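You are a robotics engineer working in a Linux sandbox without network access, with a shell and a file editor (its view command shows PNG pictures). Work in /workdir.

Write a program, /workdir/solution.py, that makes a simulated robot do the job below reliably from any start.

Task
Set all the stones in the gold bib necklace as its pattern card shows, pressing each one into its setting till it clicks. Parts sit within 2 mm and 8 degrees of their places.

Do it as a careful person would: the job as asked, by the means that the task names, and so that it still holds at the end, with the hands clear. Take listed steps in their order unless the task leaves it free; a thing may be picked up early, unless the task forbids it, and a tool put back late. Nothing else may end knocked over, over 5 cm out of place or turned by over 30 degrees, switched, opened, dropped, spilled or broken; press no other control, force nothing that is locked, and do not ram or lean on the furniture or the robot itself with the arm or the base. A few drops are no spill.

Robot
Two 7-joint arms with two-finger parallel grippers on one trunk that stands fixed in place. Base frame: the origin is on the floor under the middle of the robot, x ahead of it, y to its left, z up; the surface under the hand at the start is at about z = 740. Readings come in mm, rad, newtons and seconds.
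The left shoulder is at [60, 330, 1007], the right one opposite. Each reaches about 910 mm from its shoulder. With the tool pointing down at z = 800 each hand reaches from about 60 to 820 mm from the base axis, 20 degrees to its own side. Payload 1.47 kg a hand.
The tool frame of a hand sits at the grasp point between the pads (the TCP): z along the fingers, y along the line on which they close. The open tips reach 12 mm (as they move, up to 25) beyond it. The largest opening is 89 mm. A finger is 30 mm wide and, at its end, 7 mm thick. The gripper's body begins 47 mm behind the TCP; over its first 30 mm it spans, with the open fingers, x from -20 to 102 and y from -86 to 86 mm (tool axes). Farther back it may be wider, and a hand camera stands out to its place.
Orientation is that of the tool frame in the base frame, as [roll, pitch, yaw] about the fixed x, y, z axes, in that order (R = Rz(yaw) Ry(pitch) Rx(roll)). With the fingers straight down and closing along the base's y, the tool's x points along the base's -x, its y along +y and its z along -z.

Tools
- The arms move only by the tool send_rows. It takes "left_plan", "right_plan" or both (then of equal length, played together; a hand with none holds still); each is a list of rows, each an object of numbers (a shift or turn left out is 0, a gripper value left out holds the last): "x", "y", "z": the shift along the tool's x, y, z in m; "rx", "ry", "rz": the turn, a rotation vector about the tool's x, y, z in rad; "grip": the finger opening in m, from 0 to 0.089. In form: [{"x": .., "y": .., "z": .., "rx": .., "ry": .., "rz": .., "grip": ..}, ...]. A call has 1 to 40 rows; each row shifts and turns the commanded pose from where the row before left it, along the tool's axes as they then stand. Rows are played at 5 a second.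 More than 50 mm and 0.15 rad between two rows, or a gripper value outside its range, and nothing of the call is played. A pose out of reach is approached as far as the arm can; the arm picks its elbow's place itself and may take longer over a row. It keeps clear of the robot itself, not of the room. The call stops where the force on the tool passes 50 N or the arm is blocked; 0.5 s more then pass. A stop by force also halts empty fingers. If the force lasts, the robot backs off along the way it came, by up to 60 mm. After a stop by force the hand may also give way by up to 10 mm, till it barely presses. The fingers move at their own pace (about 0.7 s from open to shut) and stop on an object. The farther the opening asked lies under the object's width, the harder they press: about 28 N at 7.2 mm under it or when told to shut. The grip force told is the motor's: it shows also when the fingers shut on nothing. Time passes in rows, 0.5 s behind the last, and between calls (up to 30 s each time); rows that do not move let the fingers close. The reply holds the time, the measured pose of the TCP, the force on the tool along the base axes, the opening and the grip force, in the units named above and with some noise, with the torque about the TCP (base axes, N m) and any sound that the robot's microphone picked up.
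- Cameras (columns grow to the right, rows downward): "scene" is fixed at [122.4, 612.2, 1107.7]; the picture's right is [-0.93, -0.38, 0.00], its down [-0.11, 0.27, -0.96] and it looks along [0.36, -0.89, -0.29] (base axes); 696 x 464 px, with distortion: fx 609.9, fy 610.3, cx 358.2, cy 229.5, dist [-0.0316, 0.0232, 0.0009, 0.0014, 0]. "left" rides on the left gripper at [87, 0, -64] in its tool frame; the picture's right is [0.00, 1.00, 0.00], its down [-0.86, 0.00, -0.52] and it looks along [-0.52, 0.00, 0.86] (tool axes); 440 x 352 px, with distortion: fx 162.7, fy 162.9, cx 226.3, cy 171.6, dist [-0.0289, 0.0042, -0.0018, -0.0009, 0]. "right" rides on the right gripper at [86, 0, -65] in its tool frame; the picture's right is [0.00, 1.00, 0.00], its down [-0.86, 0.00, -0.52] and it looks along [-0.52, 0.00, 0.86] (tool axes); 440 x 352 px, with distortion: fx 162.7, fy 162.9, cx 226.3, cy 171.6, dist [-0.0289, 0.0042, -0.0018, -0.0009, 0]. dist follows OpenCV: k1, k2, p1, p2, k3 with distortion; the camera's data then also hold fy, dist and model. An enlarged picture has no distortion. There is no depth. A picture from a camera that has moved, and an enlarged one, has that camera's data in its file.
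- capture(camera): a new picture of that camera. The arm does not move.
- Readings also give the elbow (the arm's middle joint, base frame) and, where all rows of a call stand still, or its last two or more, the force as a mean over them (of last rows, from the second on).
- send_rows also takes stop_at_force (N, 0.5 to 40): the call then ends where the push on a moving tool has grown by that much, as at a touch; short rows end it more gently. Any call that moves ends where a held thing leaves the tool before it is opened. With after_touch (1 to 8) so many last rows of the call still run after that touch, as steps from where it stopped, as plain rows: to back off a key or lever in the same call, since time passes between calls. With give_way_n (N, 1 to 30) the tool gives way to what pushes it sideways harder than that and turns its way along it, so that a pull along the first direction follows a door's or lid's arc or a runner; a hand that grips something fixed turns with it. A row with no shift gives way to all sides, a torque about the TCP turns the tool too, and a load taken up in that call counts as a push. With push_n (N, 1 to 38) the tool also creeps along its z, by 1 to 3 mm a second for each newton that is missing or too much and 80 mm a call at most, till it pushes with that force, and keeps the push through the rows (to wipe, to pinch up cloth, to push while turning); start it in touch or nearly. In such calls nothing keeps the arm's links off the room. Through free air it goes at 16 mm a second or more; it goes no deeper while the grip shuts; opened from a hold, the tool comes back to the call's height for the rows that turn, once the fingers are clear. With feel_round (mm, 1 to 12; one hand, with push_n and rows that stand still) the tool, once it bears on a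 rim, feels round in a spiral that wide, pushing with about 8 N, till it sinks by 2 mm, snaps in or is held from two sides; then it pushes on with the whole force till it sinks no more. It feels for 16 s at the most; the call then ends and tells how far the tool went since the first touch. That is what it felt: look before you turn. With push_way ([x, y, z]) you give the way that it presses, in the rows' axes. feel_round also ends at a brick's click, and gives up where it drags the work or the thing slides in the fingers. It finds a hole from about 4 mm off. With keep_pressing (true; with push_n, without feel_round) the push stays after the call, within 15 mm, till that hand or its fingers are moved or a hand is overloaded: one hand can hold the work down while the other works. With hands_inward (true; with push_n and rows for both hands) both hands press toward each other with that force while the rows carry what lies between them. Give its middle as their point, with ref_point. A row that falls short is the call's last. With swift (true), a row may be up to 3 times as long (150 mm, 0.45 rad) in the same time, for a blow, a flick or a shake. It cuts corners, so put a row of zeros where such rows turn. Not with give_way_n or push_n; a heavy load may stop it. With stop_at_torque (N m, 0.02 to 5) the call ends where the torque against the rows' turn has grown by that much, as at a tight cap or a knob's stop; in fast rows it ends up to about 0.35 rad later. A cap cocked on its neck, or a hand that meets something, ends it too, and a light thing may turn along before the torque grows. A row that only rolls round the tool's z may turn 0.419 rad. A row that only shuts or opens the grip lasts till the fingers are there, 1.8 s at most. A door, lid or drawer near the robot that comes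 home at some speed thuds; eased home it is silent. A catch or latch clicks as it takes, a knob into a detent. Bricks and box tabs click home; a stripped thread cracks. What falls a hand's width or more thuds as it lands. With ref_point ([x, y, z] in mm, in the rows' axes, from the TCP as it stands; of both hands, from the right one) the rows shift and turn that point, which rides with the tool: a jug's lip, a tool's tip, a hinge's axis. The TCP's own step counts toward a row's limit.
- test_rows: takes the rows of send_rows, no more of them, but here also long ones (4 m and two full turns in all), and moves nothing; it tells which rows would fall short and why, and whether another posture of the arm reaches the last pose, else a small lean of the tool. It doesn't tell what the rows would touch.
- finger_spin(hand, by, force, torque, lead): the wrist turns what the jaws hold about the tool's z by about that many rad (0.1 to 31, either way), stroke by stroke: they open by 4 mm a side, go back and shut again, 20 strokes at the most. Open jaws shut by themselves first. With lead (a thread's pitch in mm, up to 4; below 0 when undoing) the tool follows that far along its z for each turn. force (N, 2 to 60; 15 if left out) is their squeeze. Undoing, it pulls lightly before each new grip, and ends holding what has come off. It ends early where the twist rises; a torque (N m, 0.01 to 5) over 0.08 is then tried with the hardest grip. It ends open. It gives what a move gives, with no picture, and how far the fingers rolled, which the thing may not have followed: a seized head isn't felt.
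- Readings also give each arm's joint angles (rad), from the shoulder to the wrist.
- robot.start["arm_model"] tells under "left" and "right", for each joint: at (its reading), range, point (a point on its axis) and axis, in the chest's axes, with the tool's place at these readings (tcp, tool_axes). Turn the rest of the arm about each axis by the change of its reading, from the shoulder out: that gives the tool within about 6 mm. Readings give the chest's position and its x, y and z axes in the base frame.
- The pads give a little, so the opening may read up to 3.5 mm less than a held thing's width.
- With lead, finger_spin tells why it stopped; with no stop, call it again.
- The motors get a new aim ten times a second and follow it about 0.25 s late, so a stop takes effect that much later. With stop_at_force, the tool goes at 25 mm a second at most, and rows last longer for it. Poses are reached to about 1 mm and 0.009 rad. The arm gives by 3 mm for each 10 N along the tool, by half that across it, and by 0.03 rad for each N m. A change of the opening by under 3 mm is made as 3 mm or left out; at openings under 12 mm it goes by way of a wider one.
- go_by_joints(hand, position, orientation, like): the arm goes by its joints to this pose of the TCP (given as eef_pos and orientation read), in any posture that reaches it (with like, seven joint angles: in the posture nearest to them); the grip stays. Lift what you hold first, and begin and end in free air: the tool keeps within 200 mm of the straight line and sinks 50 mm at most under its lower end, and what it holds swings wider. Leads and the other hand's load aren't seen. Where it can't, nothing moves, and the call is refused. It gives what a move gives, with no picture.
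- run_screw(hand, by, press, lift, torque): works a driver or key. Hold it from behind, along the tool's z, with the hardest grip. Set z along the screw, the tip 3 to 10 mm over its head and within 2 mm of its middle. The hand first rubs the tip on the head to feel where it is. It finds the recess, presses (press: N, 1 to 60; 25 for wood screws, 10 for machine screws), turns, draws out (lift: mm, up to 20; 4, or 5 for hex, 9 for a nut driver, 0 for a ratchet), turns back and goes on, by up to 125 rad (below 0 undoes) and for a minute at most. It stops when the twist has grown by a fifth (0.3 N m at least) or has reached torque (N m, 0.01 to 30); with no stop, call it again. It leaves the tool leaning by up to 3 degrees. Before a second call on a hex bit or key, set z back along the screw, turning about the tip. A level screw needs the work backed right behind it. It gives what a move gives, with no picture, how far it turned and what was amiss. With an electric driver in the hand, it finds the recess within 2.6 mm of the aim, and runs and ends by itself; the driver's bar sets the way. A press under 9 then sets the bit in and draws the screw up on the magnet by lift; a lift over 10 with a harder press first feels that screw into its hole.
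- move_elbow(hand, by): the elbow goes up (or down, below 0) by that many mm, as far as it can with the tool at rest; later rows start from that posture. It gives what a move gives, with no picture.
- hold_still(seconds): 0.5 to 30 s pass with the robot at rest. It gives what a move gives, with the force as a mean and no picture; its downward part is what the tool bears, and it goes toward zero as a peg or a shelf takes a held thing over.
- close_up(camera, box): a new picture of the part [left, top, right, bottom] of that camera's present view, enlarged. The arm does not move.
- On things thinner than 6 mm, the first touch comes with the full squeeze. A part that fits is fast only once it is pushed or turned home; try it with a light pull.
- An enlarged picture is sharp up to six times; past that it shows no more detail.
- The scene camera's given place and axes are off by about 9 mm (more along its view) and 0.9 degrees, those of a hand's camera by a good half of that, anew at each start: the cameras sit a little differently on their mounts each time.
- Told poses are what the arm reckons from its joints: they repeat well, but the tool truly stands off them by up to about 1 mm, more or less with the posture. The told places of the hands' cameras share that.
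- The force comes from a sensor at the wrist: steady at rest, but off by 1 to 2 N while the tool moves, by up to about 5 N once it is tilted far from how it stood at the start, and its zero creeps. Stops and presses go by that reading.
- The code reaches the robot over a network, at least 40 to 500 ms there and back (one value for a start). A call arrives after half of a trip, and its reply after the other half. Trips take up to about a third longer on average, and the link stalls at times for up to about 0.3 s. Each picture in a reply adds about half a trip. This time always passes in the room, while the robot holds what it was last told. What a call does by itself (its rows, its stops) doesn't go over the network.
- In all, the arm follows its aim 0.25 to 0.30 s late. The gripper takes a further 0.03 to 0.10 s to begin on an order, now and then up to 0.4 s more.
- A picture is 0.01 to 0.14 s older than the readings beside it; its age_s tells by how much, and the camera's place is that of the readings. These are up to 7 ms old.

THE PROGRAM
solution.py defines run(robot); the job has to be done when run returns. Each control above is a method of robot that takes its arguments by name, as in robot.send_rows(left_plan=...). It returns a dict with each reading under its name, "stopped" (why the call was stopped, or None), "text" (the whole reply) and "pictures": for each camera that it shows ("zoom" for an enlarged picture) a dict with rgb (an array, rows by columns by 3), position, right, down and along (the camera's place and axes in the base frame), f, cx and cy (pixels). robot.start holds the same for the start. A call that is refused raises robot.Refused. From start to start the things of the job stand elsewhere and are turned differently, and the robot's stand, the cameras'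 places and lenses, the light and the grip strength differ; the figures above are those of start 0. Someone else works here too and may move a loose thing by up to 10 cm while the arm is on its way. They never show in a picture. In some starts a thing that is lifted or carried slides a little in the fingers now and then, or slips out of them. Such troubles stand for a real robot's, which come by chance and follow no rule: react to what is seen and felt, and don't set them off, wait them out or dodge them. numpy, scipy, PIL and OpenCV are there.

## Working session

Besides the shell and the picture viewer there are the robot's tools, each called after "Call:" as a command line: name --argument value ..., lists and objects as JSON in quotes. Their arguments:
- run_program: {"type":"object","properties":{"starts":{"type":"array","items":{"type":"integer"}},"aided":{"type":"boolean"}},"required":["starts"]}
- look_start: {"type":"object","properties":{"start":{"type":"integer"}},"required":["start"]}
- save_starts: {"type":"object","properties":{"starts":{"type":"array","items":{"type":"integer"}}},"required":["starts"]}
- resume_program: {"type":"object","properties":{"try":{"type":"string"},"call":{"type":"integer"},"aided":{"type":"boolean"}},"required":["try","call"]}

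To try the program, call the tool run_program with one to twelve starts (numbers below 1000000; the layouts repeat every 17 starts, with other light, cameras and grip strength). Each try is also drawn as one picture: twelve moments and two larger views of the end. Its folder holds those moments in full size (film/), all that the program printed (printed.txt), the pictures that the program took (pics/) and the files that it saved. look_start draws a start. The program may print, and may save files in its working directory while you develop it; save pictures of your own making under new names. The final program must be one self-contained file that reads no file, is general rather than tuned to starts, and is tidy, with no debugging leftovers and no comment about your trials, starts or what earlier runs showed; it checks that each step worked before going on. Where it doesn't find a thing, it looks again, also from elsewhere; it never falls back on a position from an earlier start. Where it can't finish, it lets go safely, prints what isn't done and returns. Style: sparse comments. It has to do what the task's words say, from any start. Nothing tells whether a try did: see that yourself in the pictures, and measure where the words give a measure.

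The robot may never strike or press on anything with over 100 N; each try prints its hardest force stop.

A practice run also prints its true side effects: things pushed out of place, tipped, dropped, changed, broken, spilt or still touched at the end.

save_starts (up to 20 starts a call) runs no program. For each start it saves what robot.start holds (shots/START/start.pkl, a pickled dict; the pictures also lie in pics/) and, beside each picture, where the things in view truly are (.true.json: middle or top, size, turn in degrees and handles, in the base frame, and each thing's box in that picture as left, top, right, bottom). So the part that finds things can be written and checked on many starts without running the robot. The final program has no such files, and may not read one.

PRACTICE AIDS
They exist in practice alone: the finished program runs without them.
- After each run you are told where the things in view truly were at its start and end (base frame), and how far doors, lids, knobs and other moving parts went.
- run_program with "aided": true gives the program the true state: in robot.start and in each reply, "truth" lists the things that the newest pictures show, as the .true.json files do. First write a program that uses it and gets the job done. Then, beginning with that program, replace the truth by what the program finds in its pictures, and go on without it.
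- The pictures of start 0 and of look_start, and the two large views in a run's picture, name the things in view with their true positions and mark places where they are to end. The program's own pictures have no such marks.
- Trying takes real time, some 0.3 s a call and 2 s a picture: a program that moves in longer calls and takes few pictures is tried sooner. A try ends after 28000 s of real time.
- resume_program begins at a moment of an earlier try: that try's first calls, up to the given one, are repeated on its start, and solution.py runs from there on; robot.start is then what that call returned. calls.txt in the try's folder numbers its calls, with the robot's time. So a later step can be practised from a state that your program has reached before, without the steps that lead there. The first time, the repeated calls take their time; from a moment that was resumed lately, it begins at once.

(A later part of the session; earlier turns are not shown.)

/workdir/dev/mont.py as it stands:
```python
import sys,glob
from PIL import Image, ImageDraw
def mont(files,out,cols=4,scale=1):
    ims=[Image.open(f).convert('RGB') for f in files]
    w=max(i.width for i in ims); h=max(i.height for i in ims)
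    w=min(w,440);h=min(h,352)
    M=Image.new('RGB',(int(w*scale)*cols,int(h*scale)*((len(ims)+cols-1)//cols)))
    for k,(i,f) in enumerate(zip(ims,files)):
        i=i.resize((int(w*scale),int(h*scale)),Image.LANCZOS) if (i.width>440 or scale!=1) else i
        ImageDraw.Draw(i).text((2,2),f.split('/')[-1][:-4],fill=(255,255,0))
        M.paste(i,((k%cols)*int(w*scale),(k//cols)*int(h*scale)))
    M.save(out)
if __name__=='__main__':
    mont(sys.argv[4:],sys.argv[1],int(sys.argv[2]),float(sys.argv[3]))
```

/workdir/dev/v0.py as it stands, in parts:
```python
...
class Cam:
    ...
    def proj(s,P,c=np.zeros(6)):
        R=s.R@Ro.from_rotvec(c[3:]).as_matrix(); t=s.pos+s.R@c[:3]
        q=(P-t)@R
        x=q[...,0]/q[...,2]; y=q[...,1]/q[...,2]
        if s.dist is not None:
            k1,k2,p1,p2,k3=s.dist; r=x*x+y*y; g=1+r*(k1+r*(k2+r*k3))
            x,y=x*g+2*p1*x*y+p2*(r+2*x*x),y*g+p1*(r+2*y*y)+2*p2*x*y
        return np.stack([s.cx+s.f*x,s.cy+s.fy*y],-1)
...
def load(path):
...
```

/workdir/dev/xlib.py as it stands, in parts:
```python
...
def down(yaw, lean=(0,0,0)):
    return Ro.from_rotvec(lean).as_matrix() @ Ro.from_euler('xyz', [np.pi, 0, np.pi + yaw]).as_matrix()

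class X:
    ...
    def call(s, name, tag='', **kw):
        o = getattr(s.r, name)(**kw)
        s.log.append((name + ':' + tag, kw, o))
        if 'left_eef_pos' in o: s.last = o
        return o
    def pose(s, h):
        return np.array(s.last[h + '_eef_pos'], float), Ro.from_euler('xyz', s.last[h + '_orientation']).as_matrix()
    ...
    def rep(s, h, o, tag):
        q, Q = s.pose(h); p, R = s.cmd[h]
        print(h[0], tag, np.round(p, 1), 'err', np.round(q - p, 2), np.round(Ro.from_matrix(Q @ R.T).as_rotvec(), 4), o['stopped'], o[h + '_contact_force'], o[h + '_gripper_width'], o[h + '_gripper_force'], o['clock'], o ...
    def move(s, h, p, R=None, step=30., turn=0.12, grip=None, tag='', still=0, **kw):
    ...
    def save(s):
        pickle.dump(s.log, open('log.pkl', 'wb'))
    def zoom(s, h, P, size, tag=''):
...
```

View /tmp/m.png

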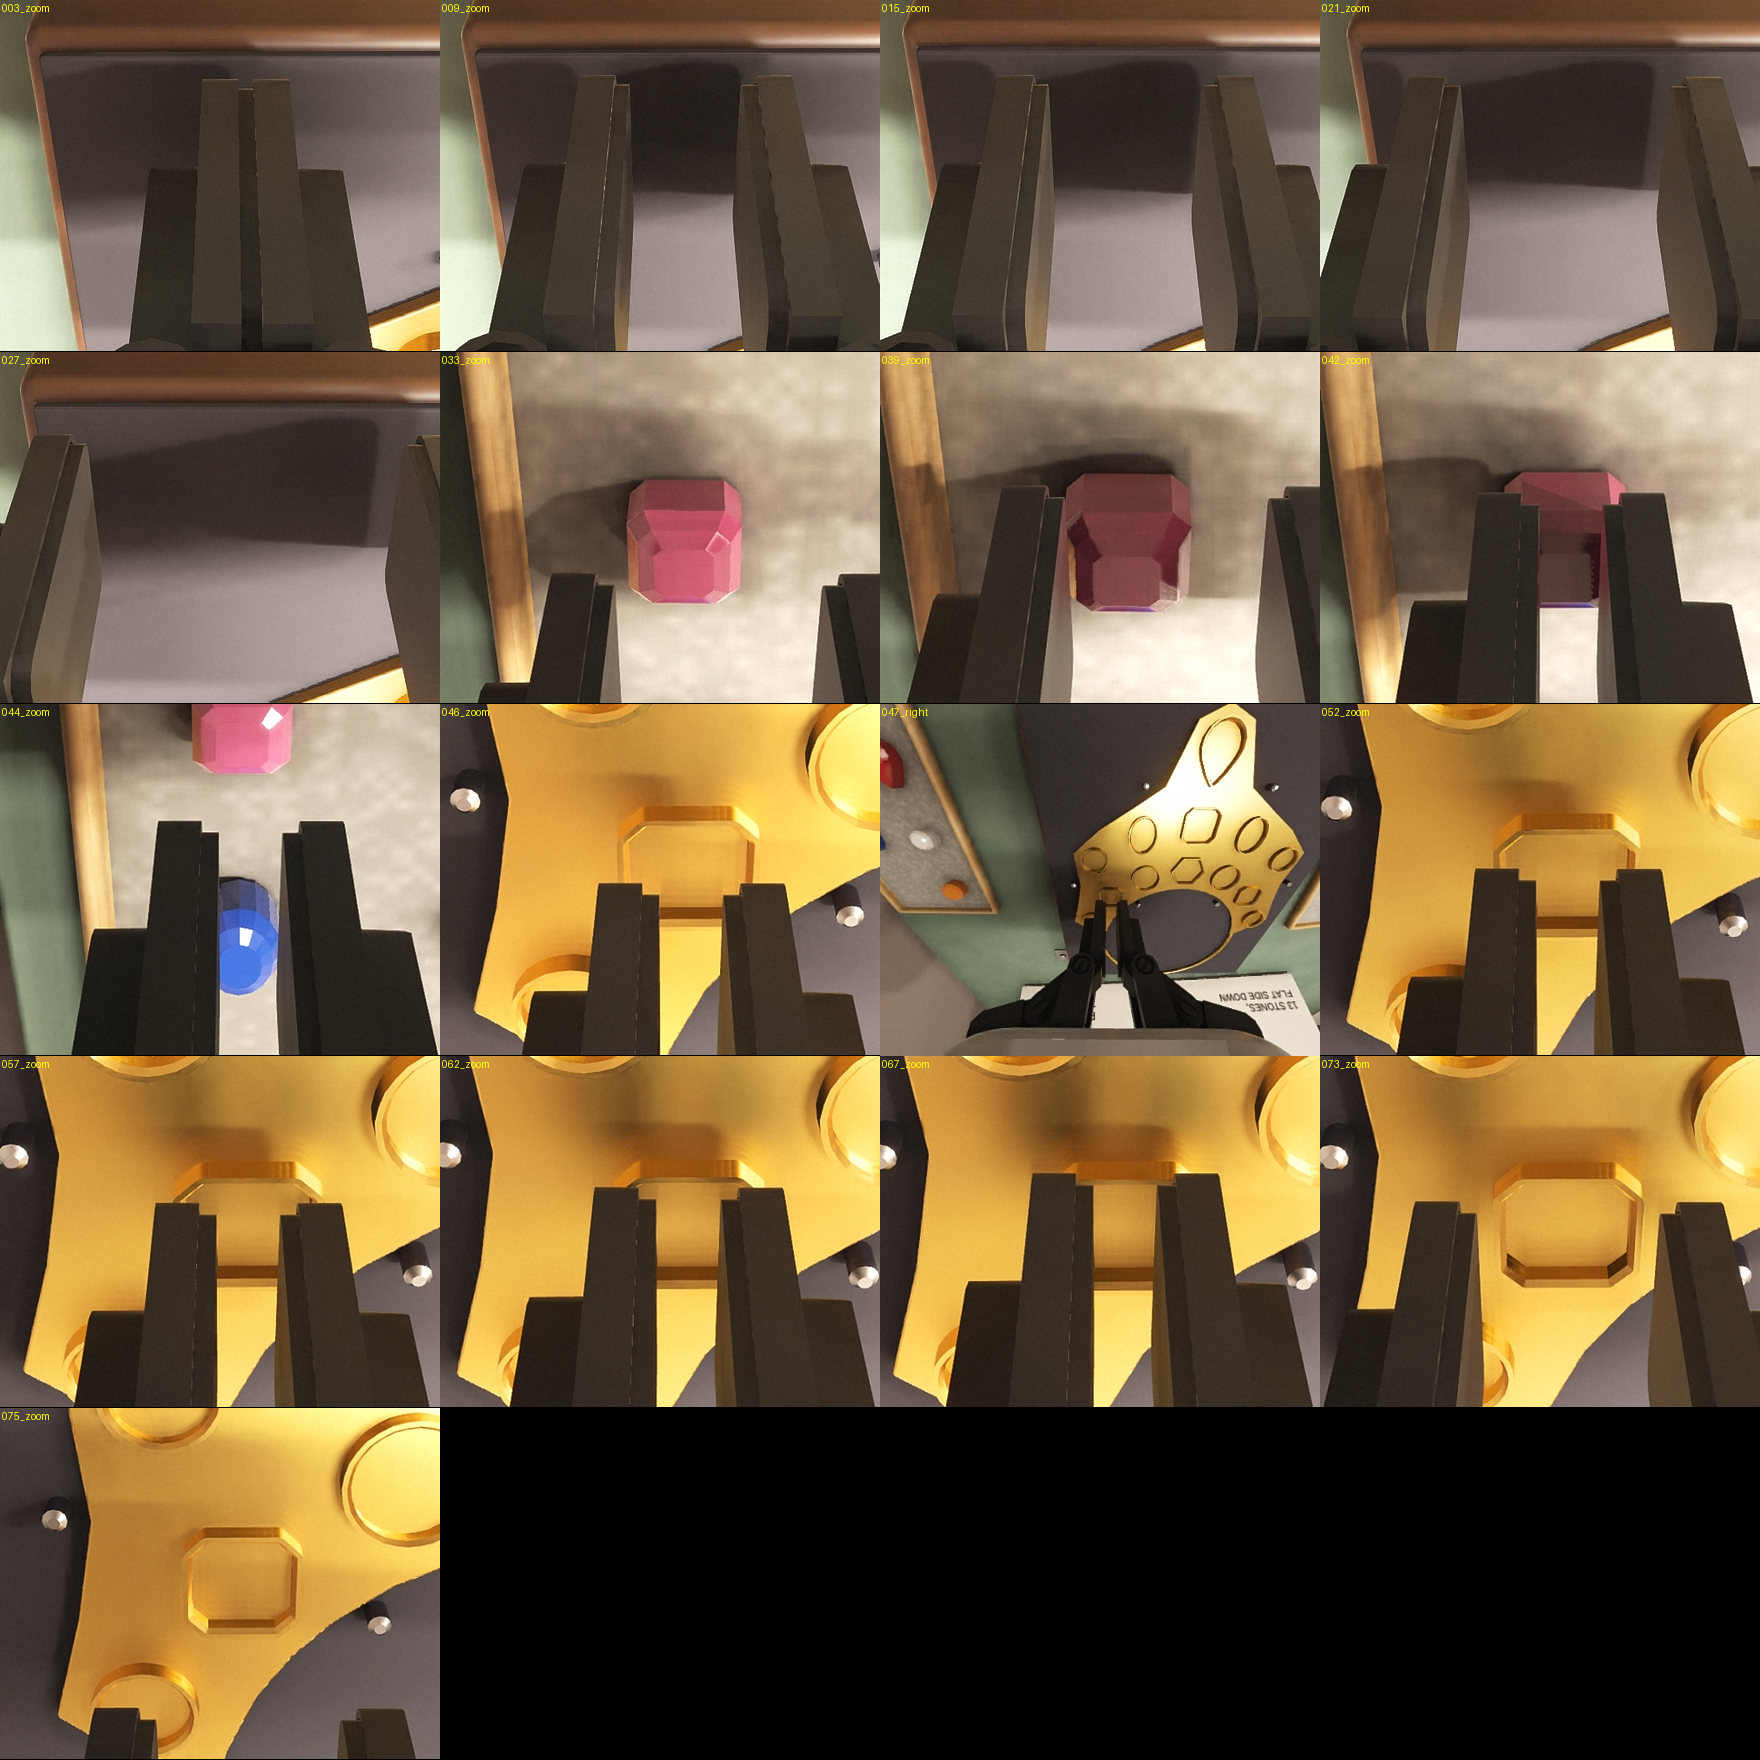

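```bash
cd /workdir; cat > dev/e4.py <<'EOF'
def szoom(x, P, size, tag):
    c = x.r.start['pictures']['scene']
    v = np.array(P) - c['position']; z = v @ c['along']
    u = c['cx'] + c['f'] * (v @ c['right']) / z; w = c['cy'] + c['f'] * (v @ c['down']) / z
    b = c['f'] * size / z / 2; a = b * 1.5
    u = np.clip(u, a, 696 - a); w = np.clip(w, b, 464 - b)
    return x.call('close_up', tag, camera='scene', box=[int(u - a), int(w - b), int(u + a), int(w + b)])
def run(robot):
    x = X(robot)
    try:
        x.move('left', [300, 330, 1200], down(0))
        h = 'right'
        c = robot.start['pictures']['scene']; print(c['position'], c['along'])
        P = np.array([480., -150., 860.])
        v = P - c['position']; az = np.arctan2(v[1], v[0])
        for g in (24, 89):
            for yaw in (az + np.pi / 2, az + np.pi):
                x.move(h, P, down(yaw), grip=g, still=4)
                szoom(x, P + [0, 0, 110], 340, 'all')
                szoom(x, P + [0, 0, 40], 160, 'low')
    finally:
        x.save()
EOF
cat dev/xlib.py dev/e4.py > solution.py
```

```text
(no output)
```

Call:
run_program --starts '[14]' --aided true

```text
start 14: the program ran to its end; ended at 21 s after 13 calls; force stops 0; side effects: none; picture: runs/006_start14/film.png
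truly, at the start (base frame, mm): teardrop stone middle [498.0, -442.0, 750.0], turned -103.0 degrees; square stone middle [541.0, -111.0, 750.0], turned -89.0 degrees; hexagon stone middle [438.0, -479.0, 750.0], turned -103.0 degrees; oval stone middle [441.0, -63.0, 750.0], turned -89.0 degrees; oval stone middle [535.0, -502.0, 750.0], turned -103.0 degrees; round stone middle [491.0, -112.0, 750.0], turned -89.0 degrees; round stone middle [595.0, -464.0, 750.0], turned -103.0 degrees; round stone middle [449.0, -430.0, 750.0], turned -103.0 degrees; round stone middle [591.0, -60.0, 750.0], turned -89.0 degrees; square stone middle [541.0, -61.0, 750.0], turned -89.0 degrees; square stone middle [487.0, -490.0, 750.0], turned -103.0 degrees; round stone middle [547.0, -453.0, 750.0], turned -103.0 degrees; round stone middle [441.0, -113.0, 750.0], turned -89.0 degrees; yarn peg middle [552.0, 35.0, 801.0], turned -90.0 degrees; winding handle middle [504.0, 35.0, 778.0], turned -90.0 degrees; yarn peg middle [600.0, 35.0, 801.0], turned -90.0 degrees
truly, at the end (base frame, mm): teardrop stone middle [498.0, -442.0, 750.0], turned -103.0 degrees; square stone middle [541.0, -111.0, 750.0], turned -89.0 degrees; hexagon stone middle [438.0, -479.0, 750.0], turned -103.0 degrees; oval stone middle [441.0, -63.0, 750.0], turned -89.0 degrees; oval stone middle [535.0, -502.0, 750.0], turned -103.0 degrees; round stone middle [491.0, -112.0, 750.0], turned -89.0 degrees; round stone middle [595.0, -464.0, 750.0], turned -103.0 degrees; round stone middle [449.0, -430.0, 750.0], turned -103.0 degrees; round stone middle [591.0, -60.0, 750.0], turned -89.0 degrees; square stone middle [541.0, -61.0, 750.0], turned -89.0 degrees; square stone middle [487.0, -490.0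, 750.0], turned -103.0 degrees; round stone middle [547.0, -453.0, 750.0], turned -103.0 degrees; round stone middle [441.0, -113.0, 750.0], turned -89.0 degrees; stone tray middle [516.0, -86.0, 744.0], turned -89.0 degrees; bib necklace middle [616.0, -275.0, 763.0], turned -90.0 degrees; winding handle middle [504.0, 35.0, 778.0], turned -90.0 degrees
l  [ 300.  330. 1200.] err [-0.3 -0.1  0.8] [-0.0016 -0.002  -0.0006] None [0.0, -0.2, 0.0] 88.7 0.1 3.8 -2.871 []
[ 396.   523.  1107.3] [ 0.1161 -0.9564 -0.2678]
r  [ 480. -150.  860.] err [ 0.1 -0.3  0.2] [ 0.0018 -0.0018 -0.0026] None [-0.3, -0.1, -0.3] 23.5 0.1 7.4 2.861 []
r  [ 480. -150.  860.] err [0.4 0.  0.5] [ 0.002  -0.0002 -0.0034] None [-0.2, 0.1, 0.0] 23.5 0.0 11.9 1.538 []
r  [ 480. -150.  860.] err [ 0.4 -0.5  0.3] [-0.0002 -0.0031 -0.0016] None [-0.4, 0.1, 0.0] 88.4 0.1 16.3 2.852 []
r  [ 480. -150.  860.] err [ 0.3 -0.6  0.2] [ 0.0021 -0.0003 -0.0004] None [-0.2, -0.1, -0.2] 88.4 0.2 20.7 1.532 []
```

```bash
cd /workdir; cat > /tmp/q.py <<'EOF'
import sys,glob; sys.path.insert(0,'dev')
from v0 import *
C=[c for c in load(glob.glob('runs/006*/log.pkl')[0]) if c.tag.endswith('all')]
ims=[]
for c in C[:3]:
    p=np.array(c.last['right_eef_pos']); v=p-c.pos; e=np.array([v[1],-v[0],0]); e/=np.linalg.norm(e)
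    A,B=np.meshgrid(np.arange(-130,130,.4),np.arange(300,-40,-.4))
    uv=c.proj(p+A[...,None]*e+B[...,None]*[0,0,1]).astype(np.float32)
    im=cv2.remap(c.rgb,uv[...,0],uv[...,1],cv2.INTER_CUBIC)
    for k in range(25,650,50): im[::5,k]=(255,0,255) if k==325 else (0,0,255)
    for k in range(0,850,50): im[k,::5]=(255,0,255) if k==750 else (0,0,255)
    ims.append(im)
cv2.imwrite('/tmp/r.png',np.hstack(ims)[...,::-1])
EOF
python3 /tmp/q.py
```

```text
(no output)
```

View /tmp/r.png

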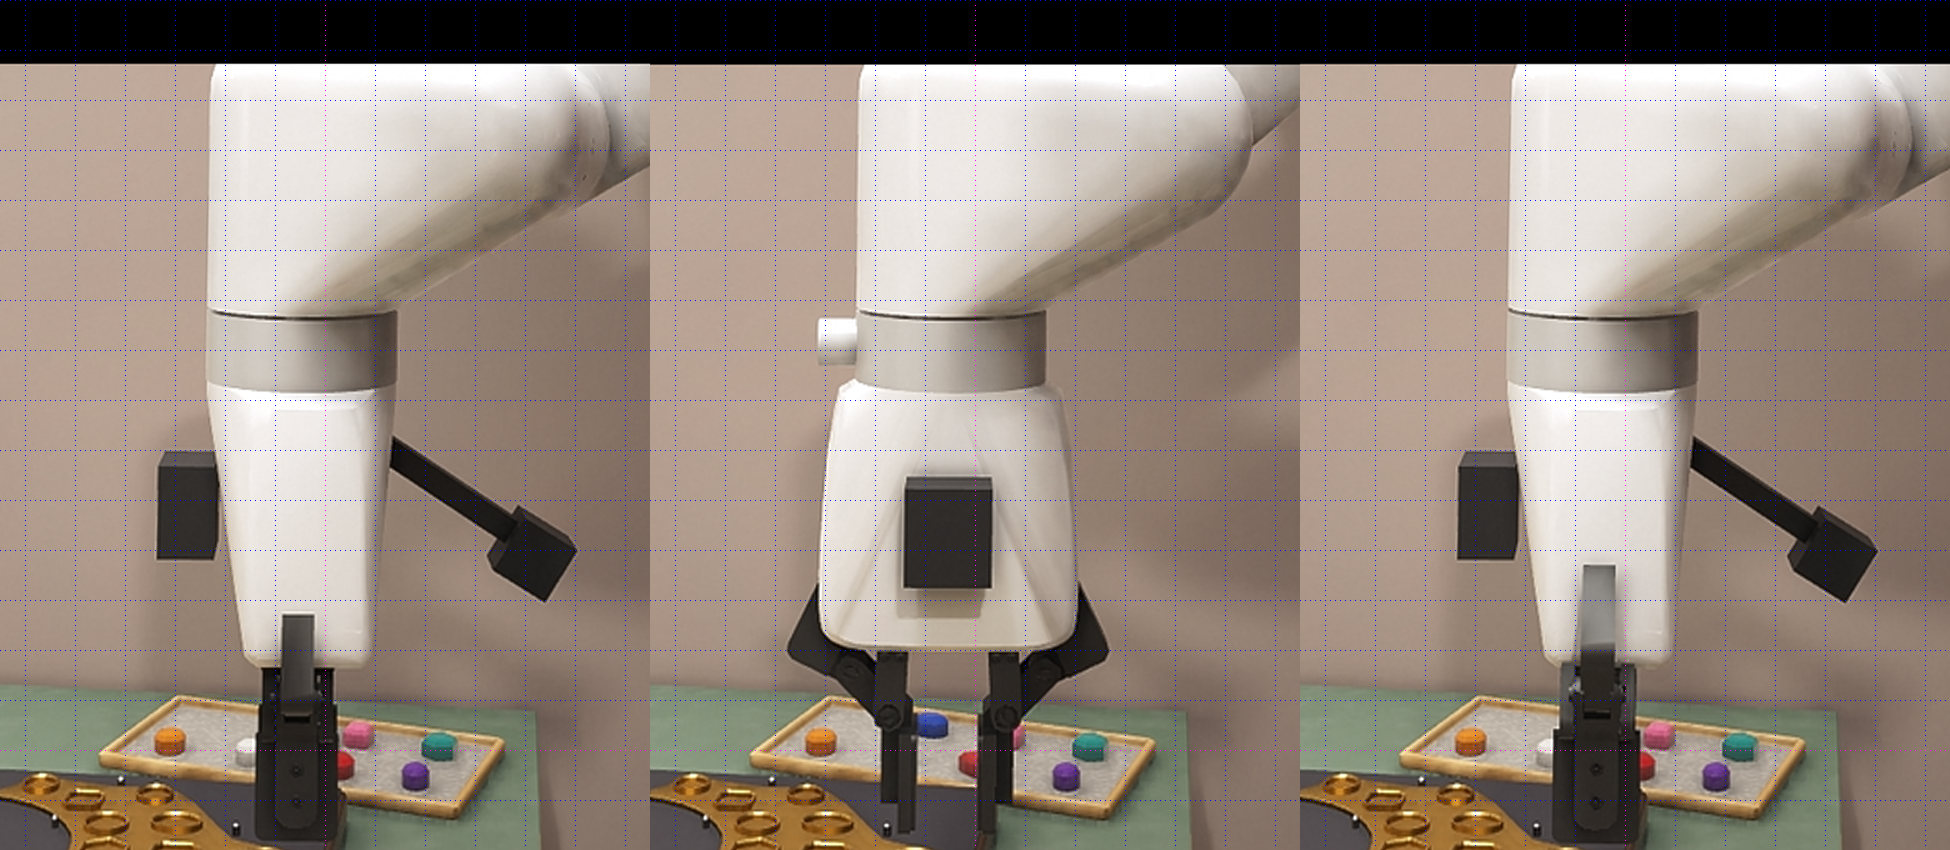

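```bash
cd /workdir; cat > dev/e5.py <<'EOF'
def touch(x, h, depth, step=1., f=3, tag='touch'):
    p, R = x.cmd[h]
    return x.move(h, p - [0, 0, depth], step=step, stop_at_force=f, tag=tag)
def fine(x, h, P):
    P = np.array(P, float)
    x.move(h, P, down(0), still=2)
    for k in range(4):
        e = P - x.pose(h)[0]
        if np.abs(e[:2]).max() < .35: break
        x.move(h, x.cmd[h][0] + e * [.8, .8, 0], tag='fine')
def run(robot):
    x = X(robot)
    try:
        h = 'right'
        O = np.array([670.2, -224.1])
        def place(r, a): return O + [-r * np.cos(np.radians(a)), r * np.sin(np.radians(a))]
        for S, w, T, mode in (((566, -431), 16, place(82, -69), 0), ((616, -431), 19, place(82, -23), 1), ((466, -430), 16, place(116, -38), 2)):
            x.move(h, [*S, 830], down(0), grip=w + 8)
            x.move(h, [*S, 800], down(0), still=2)
            x.zoom(h, [*S, 750], 40, 'pre')
            x.move(h, [*S, 775], down(0))
            touch(x, h, 10)
            z = x.pose(h)[0][2]
            fine(x, h, [*S, z + 4.3])
            x.zoom(h, [*S, 750], 40, 'open')
            x.move(h, x.cmd[h][0], grip=w - 8, still=3)
            x.zoom(h, [*S, 750], 40, 'shut')
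            x.move(h, [*S, z + 40], still=2)
            x.zoom(h, [*S, 785], 40, 'up')
            x.move(h, [*T, z + 40], still=2)
            fine(x, h, [*T, z + 4.3 + 18 + 6])
            x.zoom(h, [*T, 770], 40, 'over')
            p = x.cmd[h][0]
            if mode == 0:
                for k in range(1, 20):
                    o = x.move(h, p - [0, 0, k], tag='press', still=2)
                    if o[h + '_contact_force'][2] > 35: break
            elif mode == 1:
                touch(x, h, 9)
                x.zoom(h, [*T, 768], 40, 'touch')
                o = x.call('send_rows', 'push', right_plan=[{'x': 0.}] * 10, push_n=25)
                x.rep(h, o, 'push'); x.cmd[h] = x.pose(h)
            else:
                touch(x, h, 9)
                x.move(h, x.cmd[h][0], grip=w + 4, tag='open', still=2)
                x.zoom(h, [*T, 768], 40, 'loose')
                x.move(h, [*T, z + 36]); x.move(h, [*T, z + 36], grip=0, still=3)
                for k in range(1, 22):
                    o = x.move(h, [*T, z + 35 - k], tag='press', still=2)
                    if o[h + '_contact_force'][2] > 35: break
            x.zoom(h, [*T, 768], 40, 'pressed')
            x.move(h, x.pose(h)[0], tag='ease', still=2)
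            if mode < 2: x.move(h, x.cmd[h][0], grip=w + 4, tag='open', still=2)
            x.move(h, [*T, z + 45], still=2)
            x.zoom(h, [*T, 768], 40, 'done')
            x.move(h, [*T, 830])
    finally:
        x.save()
EOF
cat dev/xlib.py dev/e5.py > solution.py
```

```text
(no output)
```

Call:
run_program --starts '[13]' --aided true

```text
start 13: the program ran to its end; ended at 139 s after 121 calls; force stops 1, the hardest at 50 N; side effects: none; picture: runs/007_start13/film.png
truly, at the start (base frame, mm): teardrop stone middle [516.0, -432.0, 750.0], turned -90.0 degrees; square stone middle [593.0, -56.0, 750.0], turned -82.0 degrees; hexagon stone middle [466.0, -481.0, 750.0], turned -90.0 degrees; oval stone middle [487.0, -21.0, 750.0], turned -82.0 degrees; oval stone middle [566.0, -482.0, 750.0], turned -90.0 degrees; round stone middle [543.0, -63.0, 750.0], turned -82.0 degrees; round stone middle [616.0, -432.0, 750.0], turned -90.0 degrees; round stone middle [466.0, -431.0, 750.0], turned -90.0 degrees; round stone middle [635.0, 0.0, 750.0], turned -82.0 degrees; square stone middle [586.0, -7.0, 750.0], turned -82.0 degrees; square stone middle [516.0, -482.0, 750.0], turned -90.0 degrees; round stone middle [566.0, -432.0, 750.0], turned -90.0 degrees; round stone middle [494.0, -70.0, 750.0], turned -82.0 degrees; yarn peg middle [552.0, 85.0, 801.0], turned -90.0 degrees; winding handle middle [504.0, 85.0, 778.0], turned -90.0 degrees; bib necklace middle [616.0, -225.0, 763.0], turned -90.0 degrees
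truly, at the end (base frame, mm): teardrop stone middle [517.0, -432.0, 750.0], turned -90.0 degrees; square stone middle [593.0, -56.0, 750.0], turned -82.0 degrees; hexagon stone middle [467.0, -481.0, 750.0], turned -90.0 degrees; oval stone middle [487.0, -21.0, 750.0], turned -82.0 degrees; oval stone middle [567.0, -482.0, 750.0], turned -90.0 degrees; round stone middle [543.0, -63.0, 750.0], turned -82.0 degrees; round stone middle [597.0, -257.0, 770.0], turned -91.0 degrees; round stone middle [581.0, -297.0, 769.0], turned -90.0 degrees; round stone middle [635.0, 0.0, 750.0], turned -82.0 degrees; square stone middle [586.0, -7.0, 750.0], turned -82.0 degrees; square stone middle [517.0, -482.0, 750.0], turned -90.0 degrees; round stone middle [643.0, -301.0, 770.0], turned -85.0 degrees; round stone middle [494.0, -70.0, 750.0], turned -82.0 degrees; bib necklace middle [618.0, -225.0, 763.0], turned -90.0 degrees; stone tray middle [542.0, -457.0, 744.0], turned -90.0 degrees; stone tray middle [564.0, -35.0, 744.0], turned -82.0 degrees
'stops so far: 1, the hardest at 50 N']
r press [ 578.8 -295.5  794.9] err [0.51 0.52 6.4 ] [ 0.002 -0.003  0.002] None [-3.9, 0.4, 12.2] 0.0 22.1 120.9 2.967 ['stops so far: 1, the hardest at 50 N']
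r press [ 578.8 -295.5  793.9] err [0.51 0.52 7.4 ] [ 0.003 -0.003  0.002] None [-4.9, 0.4, 14.1] 0.0 22.4 122.2 2.967 ['stops so far: 1, the hardest at 50 N']
r press [ 578.8 -295.5  792.9] err [0.61 0.52 8.3 ] [ 0.003 -0.003  0.002] None [-6.0, 0.5, 16.0] 0.0 22.2 123.5 2.967 ['stops so far: 1, the hardest at 50 N']
r press [ 578.8 -295.5  791.9] err [0.71 0.72 9.3 ] [-0.0022 -0.002  -0.    ] None [-6.8, 0.4, 17.9] 0.0 21.7 124.8 2.972 ['stops so far: 1, the hardest at 50 N']
r press [ 578.8 -295.5  790.9] err [ 0.71  0.72 10.2 ] [-0.0022 -0.004  -0.    ] None [-6.6, -0.6, 19.4] 0.0 22.4 126.1 2.974 ['stops so far: 1, the hardest at 50 N']
r press [ 578.8 -295.5  789.9] err [ 0.41  0.62 10.2 ] [-0.0022 -0.004  -0.    ] None [-8.3, -0.4, 21.1] 0.0 21.6 127.5 2.972 ['heard: snap', 'stops so far: 1, the hardest at 50 N']
r press [ 578.8 -295.5  788.9] err [ 0.41  0.52 11.3 ] [-0.0022 -0.002  -0.    ] None [-9.2, 0.3, 22.1] 0.0 21.8 128.8 2.971 ['stops so far: 1, the hardest at 50 N']
r press [ 578.8 -295.5  787.9] err [ 0.41  0.52 12.2 ] [ 0.    -0.002  0.   ] None [-10.2, 0.5, 24.1] 0.0 21.9 130.1 2.971 ['stops so far: 1, the hardest at 50 N']
r press [ 578.8 -295.5  786.9] err [ 0.41  0.52 13.2 ] [ 0.    -0.002  0.   ] None [-11.1, 0.3, 26.1] 0.0 22.5 131.4 2.971 ['stops so far: 1, the hardest at 50 N']
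r press [ 578.8 -295.5  785.9] err [ 0.41  0.52 14.2 ] [ 0.    -0.004  0.   ] None [-12.2, 0.3, 28.1] 0.0 22.1 132.7 2.971 ['stops so far: 1, the hardest at 50 N']
r press [ 578.8 -295.5  784.9] err [ 0.51  0.52 15.2 ] [ 0.    -0.004  0.   ] None [-13.3, 0.5, 30.1] 0.0 21.5 134.0 2.969 ['stops so far: 1, the hardest at 50 N']
r press [ 578.8 -295.5  783.9] err [ 0.51  0.42 16.1 ] [ 0.    -0.004  0.   ] None [-14.4, 0.3, 32.2] 0.0 21.9 135.3 2.969 ['stops so far: 1, the hardest at 50 N']
r ease [ 579.3 -295.1  800. ] err [-0.1  0.1  0.4] [-0.0032 -0.      0.    ] None [0.0, -0.3, 1.1] 0.0 21.4 136.9 2.976 ['stops so far: 1, the hardest at 50 N']
r  [ 578.8 -295.5  814.9] err [-0.19  0.92  0.1 ] [-0.0032 -0.      0.    ] None [0.3, -0.3, -0.2] 0.0 23.3 138.2 2.991 ['stops so far: 1, the hardest at 50 N']
r  [ 578.8 -295.5  830. ] err [-0.29  0.52 -0.7 ] [-0.0032 -0.      0.    ] None [0.1, 0.0, -0.3] 0.0 22.7 139.3 3.005 ['stops so far: 1, the hardest at 50 N']
```

```bash
cd /workdir; cat runs/007*/printed.txt | sed 's/stopped in row.*tool got/STOP/; s/\] \[[-0-9. e]*\] None/]/' | cut -c1-200 | grep -v '^r  '; python3 dev/mont.py /tmp/m.png 5 0.9 $(ls runs/007*/pics/*.png | tail -n +4 | head -25)
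```

```text
r touch [ 566. -431.  765.] err [ 0.4 -0.3  4.9] [-0.0006  0.002   0.0016] STOP"]
r fine [ 566.5 -431.6  774.2] err [-0.08  0.26  0.3 ] [0.0, 0.0, -0.3] 24.0 0.0 9.8 3.005 []
r fine [ 566.2 -431.3  774.2] err [0.14 0.12 0.2 ] [0.1, -0.1, -0.1] 24.0 0.1 10.7 3.005 []
r fine [ 641.2 -300.8  798.2] err [-0.22 -0.02  0.4 ] [0.1, -0.1, 0.2] 15.9 18.8 19.1 3.039 []
r press [ 641.2 -300.8  797.2] err [-0.12 -0.42  0.2 ] [0.0, 0.0, 0.0] 15.9 18.9 20.6 3.039 []
r press [ 641.2 -300.8  796.2] err [-0.12 -0.42  0.1 ] [0.1, -0.2, 0.0] 15.9 18.2 21.9 3.037 []
r press [ 641.2 -300.8  795.2] err [-0.02 -0.42  0.3 ] [0.0, -0.2, 0.0] 15.9 19.3 23.2 3.037 []
r press [ 641.2 -300.8  794.2] err [-0.22 -0.42  0.6 ] [0.1, -0.2, 0.7] 15.9 19.0 24.6 3.037 []
r press [ 641.2 -300.8  793.2] err [-0.22 -0.42  1.5 ] [-0.3, -0.3, 2.6] 15.9 18.7 25.9 3.037 []
r press [ 641.2 -300.8  792.2] err [-0.22 -0.42  2.5 ] [-1.4, -0.4, 4.4] 15.9 18.6 27.2 3.037 []
r press [ 641.2 -300.8  791.2] err [-0.02 -0.32  3.5 ] [-2.1, -0.1, 5.9] 15.9 19.4 28.5 3.037 []
r press [ 641.2 -300.8  790.2] err [ 0.28 -0.32  4.5 ] [-2.6, -0.2, 7.4] 15.9 18.8 29.8 3.037 []
r press [ 641.2 -300.8  789.2] err [ 0.88 -0.22  5.3 ] [-3.0, -0.9, 8.8] 15.9 19.1 31.1 3.039 []
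r press [ 641.2 -300.8  788.2] err [ 0.78 -0.22  6.3 ] [-2.5, -0.3, 9.8] 15.9 19.2 32.5 3.035 []
r press [ 641.2 -300.8  787.2] err [ 1.28 -0.12  7.3 ] [-3.1, -0.2, 11.3] 15.9 18.2 33.8 3.035 []
r press [ 641.2 -300.8  786.2] err [ 1.28 -0.12  8.3 ] [-4.5, 0.1, 13.4] 15.9 18.7 35.1 3.021 []
r press [ 641.2 -300.8  785.2] err [ 1.28 -0.12  9.2 ] [-5.4, 0.1, 15.1] 15.9 19.2 36.4 3.021 []
r press [ 641.2 -300.8  784.2] err [ 1.28 -0.12 10.4 ] [-5.8, -0.1, 16.6] 15.9 19.1 37.7 3.021 []
r press [ 641.2 -300.8  783.2] err [ 1.68 -0.12 11.1 ] [-6.4, 0.0, 17.7] 15.9 18.6 39.1 3.021 []
r press [ 641.2 -300.8  782.2] err [ 1.68 -0.12 12.1 ] [-6.3, -0.1, 17.5] 15.9 18.6 40.4 3.021 []
r press [ 641.2 -300.8  781.2] err [ 2.18 -0.22 12.1 ] [-6.9, 0.0, 18.4] 15.9 19.2 41.7 3.021 []
r press [ 641.2 -300.8  780.2] err [ 2.28 -0.32 12.9 ] [-5.2, 0.0, 18.7] 15.9 19.4 43.0 3.019 []
r press [ 641.2 -300.8  779.2] err [ 2.28 -0.32 13.3 ] [-6.2, -0.1, 20.6] 15.9 19.5 44.3 3.019 []
r ease [ 643.5 -301.1  792.5] err [-0.2 -0.2  0.2] [0.0, -0.1, 0.8] 15.9 19.0 45.9 3.021 []
r open [ 643.5 -301.1  792.5] err [-0.2 -0.2  0.2] [0.1, -0.1, -0.1] 19.7 0.0 47.4 3.021 []
r touch [ 616. -431.  765.] err [-0.3 -0.4  4.9] [-0.0004 -0.002   0.0004] STOP"]
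r fine [ 616.1 -430.7  774.2] err [-0.28 -0.72 -0.3 ] [0.1, -0.1, -0.1] 26.7 0.0 58.5 2.752 []
r fine [ 616.2 -430.4  774.2] err [-0.64  0.46 -0.3 ] [0.2, -0.2, -0.2] 26.7 0.0 59.4 2.756 []
r fine [ 616.6 -431.2  774.2] err [-0.66 -0.26 -0.5 ] [0.2, -0.2, 0.0] 26.7 0.1 60.3 2.752 []
r fine [ 616.6 -430.8  774.2] err [-0.04  0.14 -0.1 ] [0.1, -0.3, -0.1] 26.7 0.0 61.2 2.754 []
r fine [ 594.4 -255.6  798.2] err [-0.11 -0.19  0.6 ] [0.2, -0.2, 0.1] 18.9 19.2 69.8 3.051 []
r fine [ 594.7 -255.9  798.2] err [-0.35 -0.02  0.6 ] [0.2, -0.3, 0.2] 18.9 19.0 70.7 3.049 []
r touch [ 594.7 -255.9  789.2] err [ 0.05 -0.42  6.8 ] [ 0.0016 -0.     -0.0016] STOP"]
r push [ 594.8 -256.3  796. ] err [ 2.4  0.1 -3.5] [-10.5, -1.3, 24.5] 18.9 19.4 75.6 3.04 []
r ease [ 597.2 -256.2  792.5] err [0. 0. 0.] [-10.5, -1.3, 24.5] 18.9 20.0 77.1 3.04 []
r open [ 597.2 -256.2  792.5] err [0.  0.  0.1] [0.1, -0.1, 0.0] 22.7 0.0 79.5 3.042 []
r touch [ 464.  -430.1  759.9] err [ 0.   0.1 10. ] [ 0.     0.002 -0.002] STOP"]
r fine [ 466.4 -429.8  774.2] err [0.   0.64 0.2 ] [0.2, -0.2, 0.0] 22.7 0.1 90.3 2.681 ['stops so far: 1, the hardest at 50 N']
r fine [ 466.1 -430.5  774.2] err [-0.68 -0.02  0.1 ] [0.2, -0.2, -0.1] 22.7 0.0 91.2 2.679 ['stops so far: 1, the hardest at 50 N']
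r fine [ 466.6 -430.1  774.2] err [0.64 0.18 0.1 ] [0.2, -0.3, -0.1] 22.7 0.0 92.1 2.677 ['stops so far: 1, the hardest at 50 N']
r fine [ 465.6 -430.2  774.2] err [-0.4   0.16  0.  ] [0.3, -0.3, 0.0] 22.7 0.1 93.0 2.679 ['stops so far: 1, the hardest at 50 N']
r fine [ 579.3 -295.8  798.2] err [-0.46 -0.03 -0.8 ] [0.2, -0.2, 0.1] 15.9 19.5 101.4 2.965 ['stops so far: 1, the hardest at 50 N']
r touch [ 579.3 -295.8  789.2] err [-0.26 -0.13  5.6 ] [0.0016 0.     0.0036] STOP"]
r open [ 579.  -295.9  794.8] err [0. 0. 0.] [0.2, -0.1, 0.0] 19.7 0.2 104.9 2.962 ['stops so far: 1, the hardest at 50 N']
r press [ 578.8 -295.5  803.9] err [-0.59  0.72 -0.7 ] [0.1, -0.4, -0.1] 0.0 22.3 109.0 2.974 ['stops so far: 1, the hardest at 50 N']
r press [ 578.8 -295.5  802.9] err [-0.39  0.42 -0.7 ] [0.0, -0.3, 0.0] 0.0 23.2 110.3 2.972 ['stops so far: 1, the hardest at 50 N']
r press [ 578.8 -295.5  801.9] err [-0.39  0.52 -0.4 ] [0.1, -0.3, 0.8] 0.0 22.6 111.7 2.972 ['stops so far: 1, the hardest at 50 N']
r press [ 578.8 -295.5  800.9] err [-0.19  0.52  0.5 ] [0.0, -0.4, 2.6] 0.0 21.6 113.0 2.972 ['stops so far: 1, the hardest at 50 N']
r press [ 578.8 -295.5  799.9] err [0.01 0.52 1.4 ] [-0.5, -0.3, 4.5] 0.0 22.0 114.3 2.971 ['stops so far: 1, the hardest at 50 N']
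r press [ 578.8 -295.5  798.9] err [0.21 0.62 2.6 ] [-2.3, -0.2, 6.7] 0.0 21.6 115.6 2.971 ['stops so far: 1, the hardest at 50 N']
r press [ 578.8 -295.5  797.9] err [0.31 0.62 3.5 ] [-3.3, -0.3, 8.7] 0.0 21.6 116.9 2.971 ['stops so far: 1, the hardest at 50 N']
r press [ 578.8 -295.5  796.9] err [0.61 0.62 4.5 ] [-3.9, -0.4, 10.6] 0.0 22.7 118.3 2.971 ['stops so far: 1, the hardest at 50 N']
r press [ 578.8 -295.5  795.9] err [0.51 0.52 5.4 ] [-4.0, 0.4, 12.1] 0.0 21.8 119.6 2.967 ['stops so far: 1, the hardest at 50 N']
r press [ 578.8 -295.5  794.9] err [0.51 0.52 6.4 ] [-3.9, 0.4, 12.2] 0.0 22.1 120.9 2.967 ['stops so far: 1, the hardest at 50 N']
r press [ 578.8 -295.5  793.9] err [0.51 0.52 7.4 ] [-4.9, 0.4, 14.1] 0.0 22.4 122.2 2.967 ['stops so far: 1, the hardest at 50 N']
r press [ 578.8 -295.5  792.9] err [0.61 0.52 8.3 ] [-6.0, 0.5, 16.0] 0.0 22.2 123.5 2.967 ['stops so far: 1, the hardest at 50 N']
r press [ 578.8 -295.5  791.9] err [0.71 0.72 9.3 ] [-6.8, 0.4, 17.9] 0.0 21.7 124.8 2.972 ['stops so far: 1, the hardest at 50 N']
r press [ 578.8 -295.5  790.9] err [ 0.71  0.72 10.2 ] [-6.6, -0.6, 19.4] 0.0 22.4 126.1 2.974 ['stops so far: 1, the hardest at 50 N']
r press [ 578.8 -295.5  789.9] err [ 0.41  0.62 10.2 ] [-8.3, -0.4, 21.1] 0.0 21.6 127.5 2.972 ['heard: snap', 'stops so far: 1, the hardest at 50 N']
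r press [ 578.8 -295.5  788.9] err [ 0.41  0.52 11.3 ] [-9.2, 0.3, 22.1] 0.0 21.8 128.8 2.971 ['stops so far: 1, the hardest at 50 N']
r press [ 578.8 -295.5  787.9] err [ 0.41  0.52 12.2 ] [-10.2, 0.5, 24.1] 0.0 21.9 130.1 2.971 ['stops so far: 1, the hardest at 50 N']
r press [ 578.8 -295.5  786.9] err [ 0.41  0.52 13.2 ] [-11.1, 0.3, 26.1] 0.0 22.5 131.4 2.971 ['stops so far: 1, the hardest at 50 N']
r press [ 578.8 -295.5  785.9] err [ 0.41  0.52 14.2 ] [-12.2, 0.3, 28.1] 0.0 22.1 132.7 2.971 ['stops so far: 1, the hardest at 50 N']
r press [ 578.8 -295.5  784.9] err [ 0.51  0.52 15.2 ] [-13.3, 0.5, 30.1] 0.0 21.5 134.0 2.969 ['stops so far: 1, the hardest at 50 N']
r press [ 578.8 -295.5  783.9] err [ 0.51  0.42 16.1 ] [-14.4, 0.3, 32.2] 0.0 21.9 135.3 2.969 ['stops so far: 1, the hardest at 50 N']
r ease [ 579.3 -295.1  800. ] err [-0.1  0.1  0.4] [0.0, -0.3, 1.1] 0.0 21.4 136.9 2.976 ['stops so far: 1, the hardest at 50 N']
```

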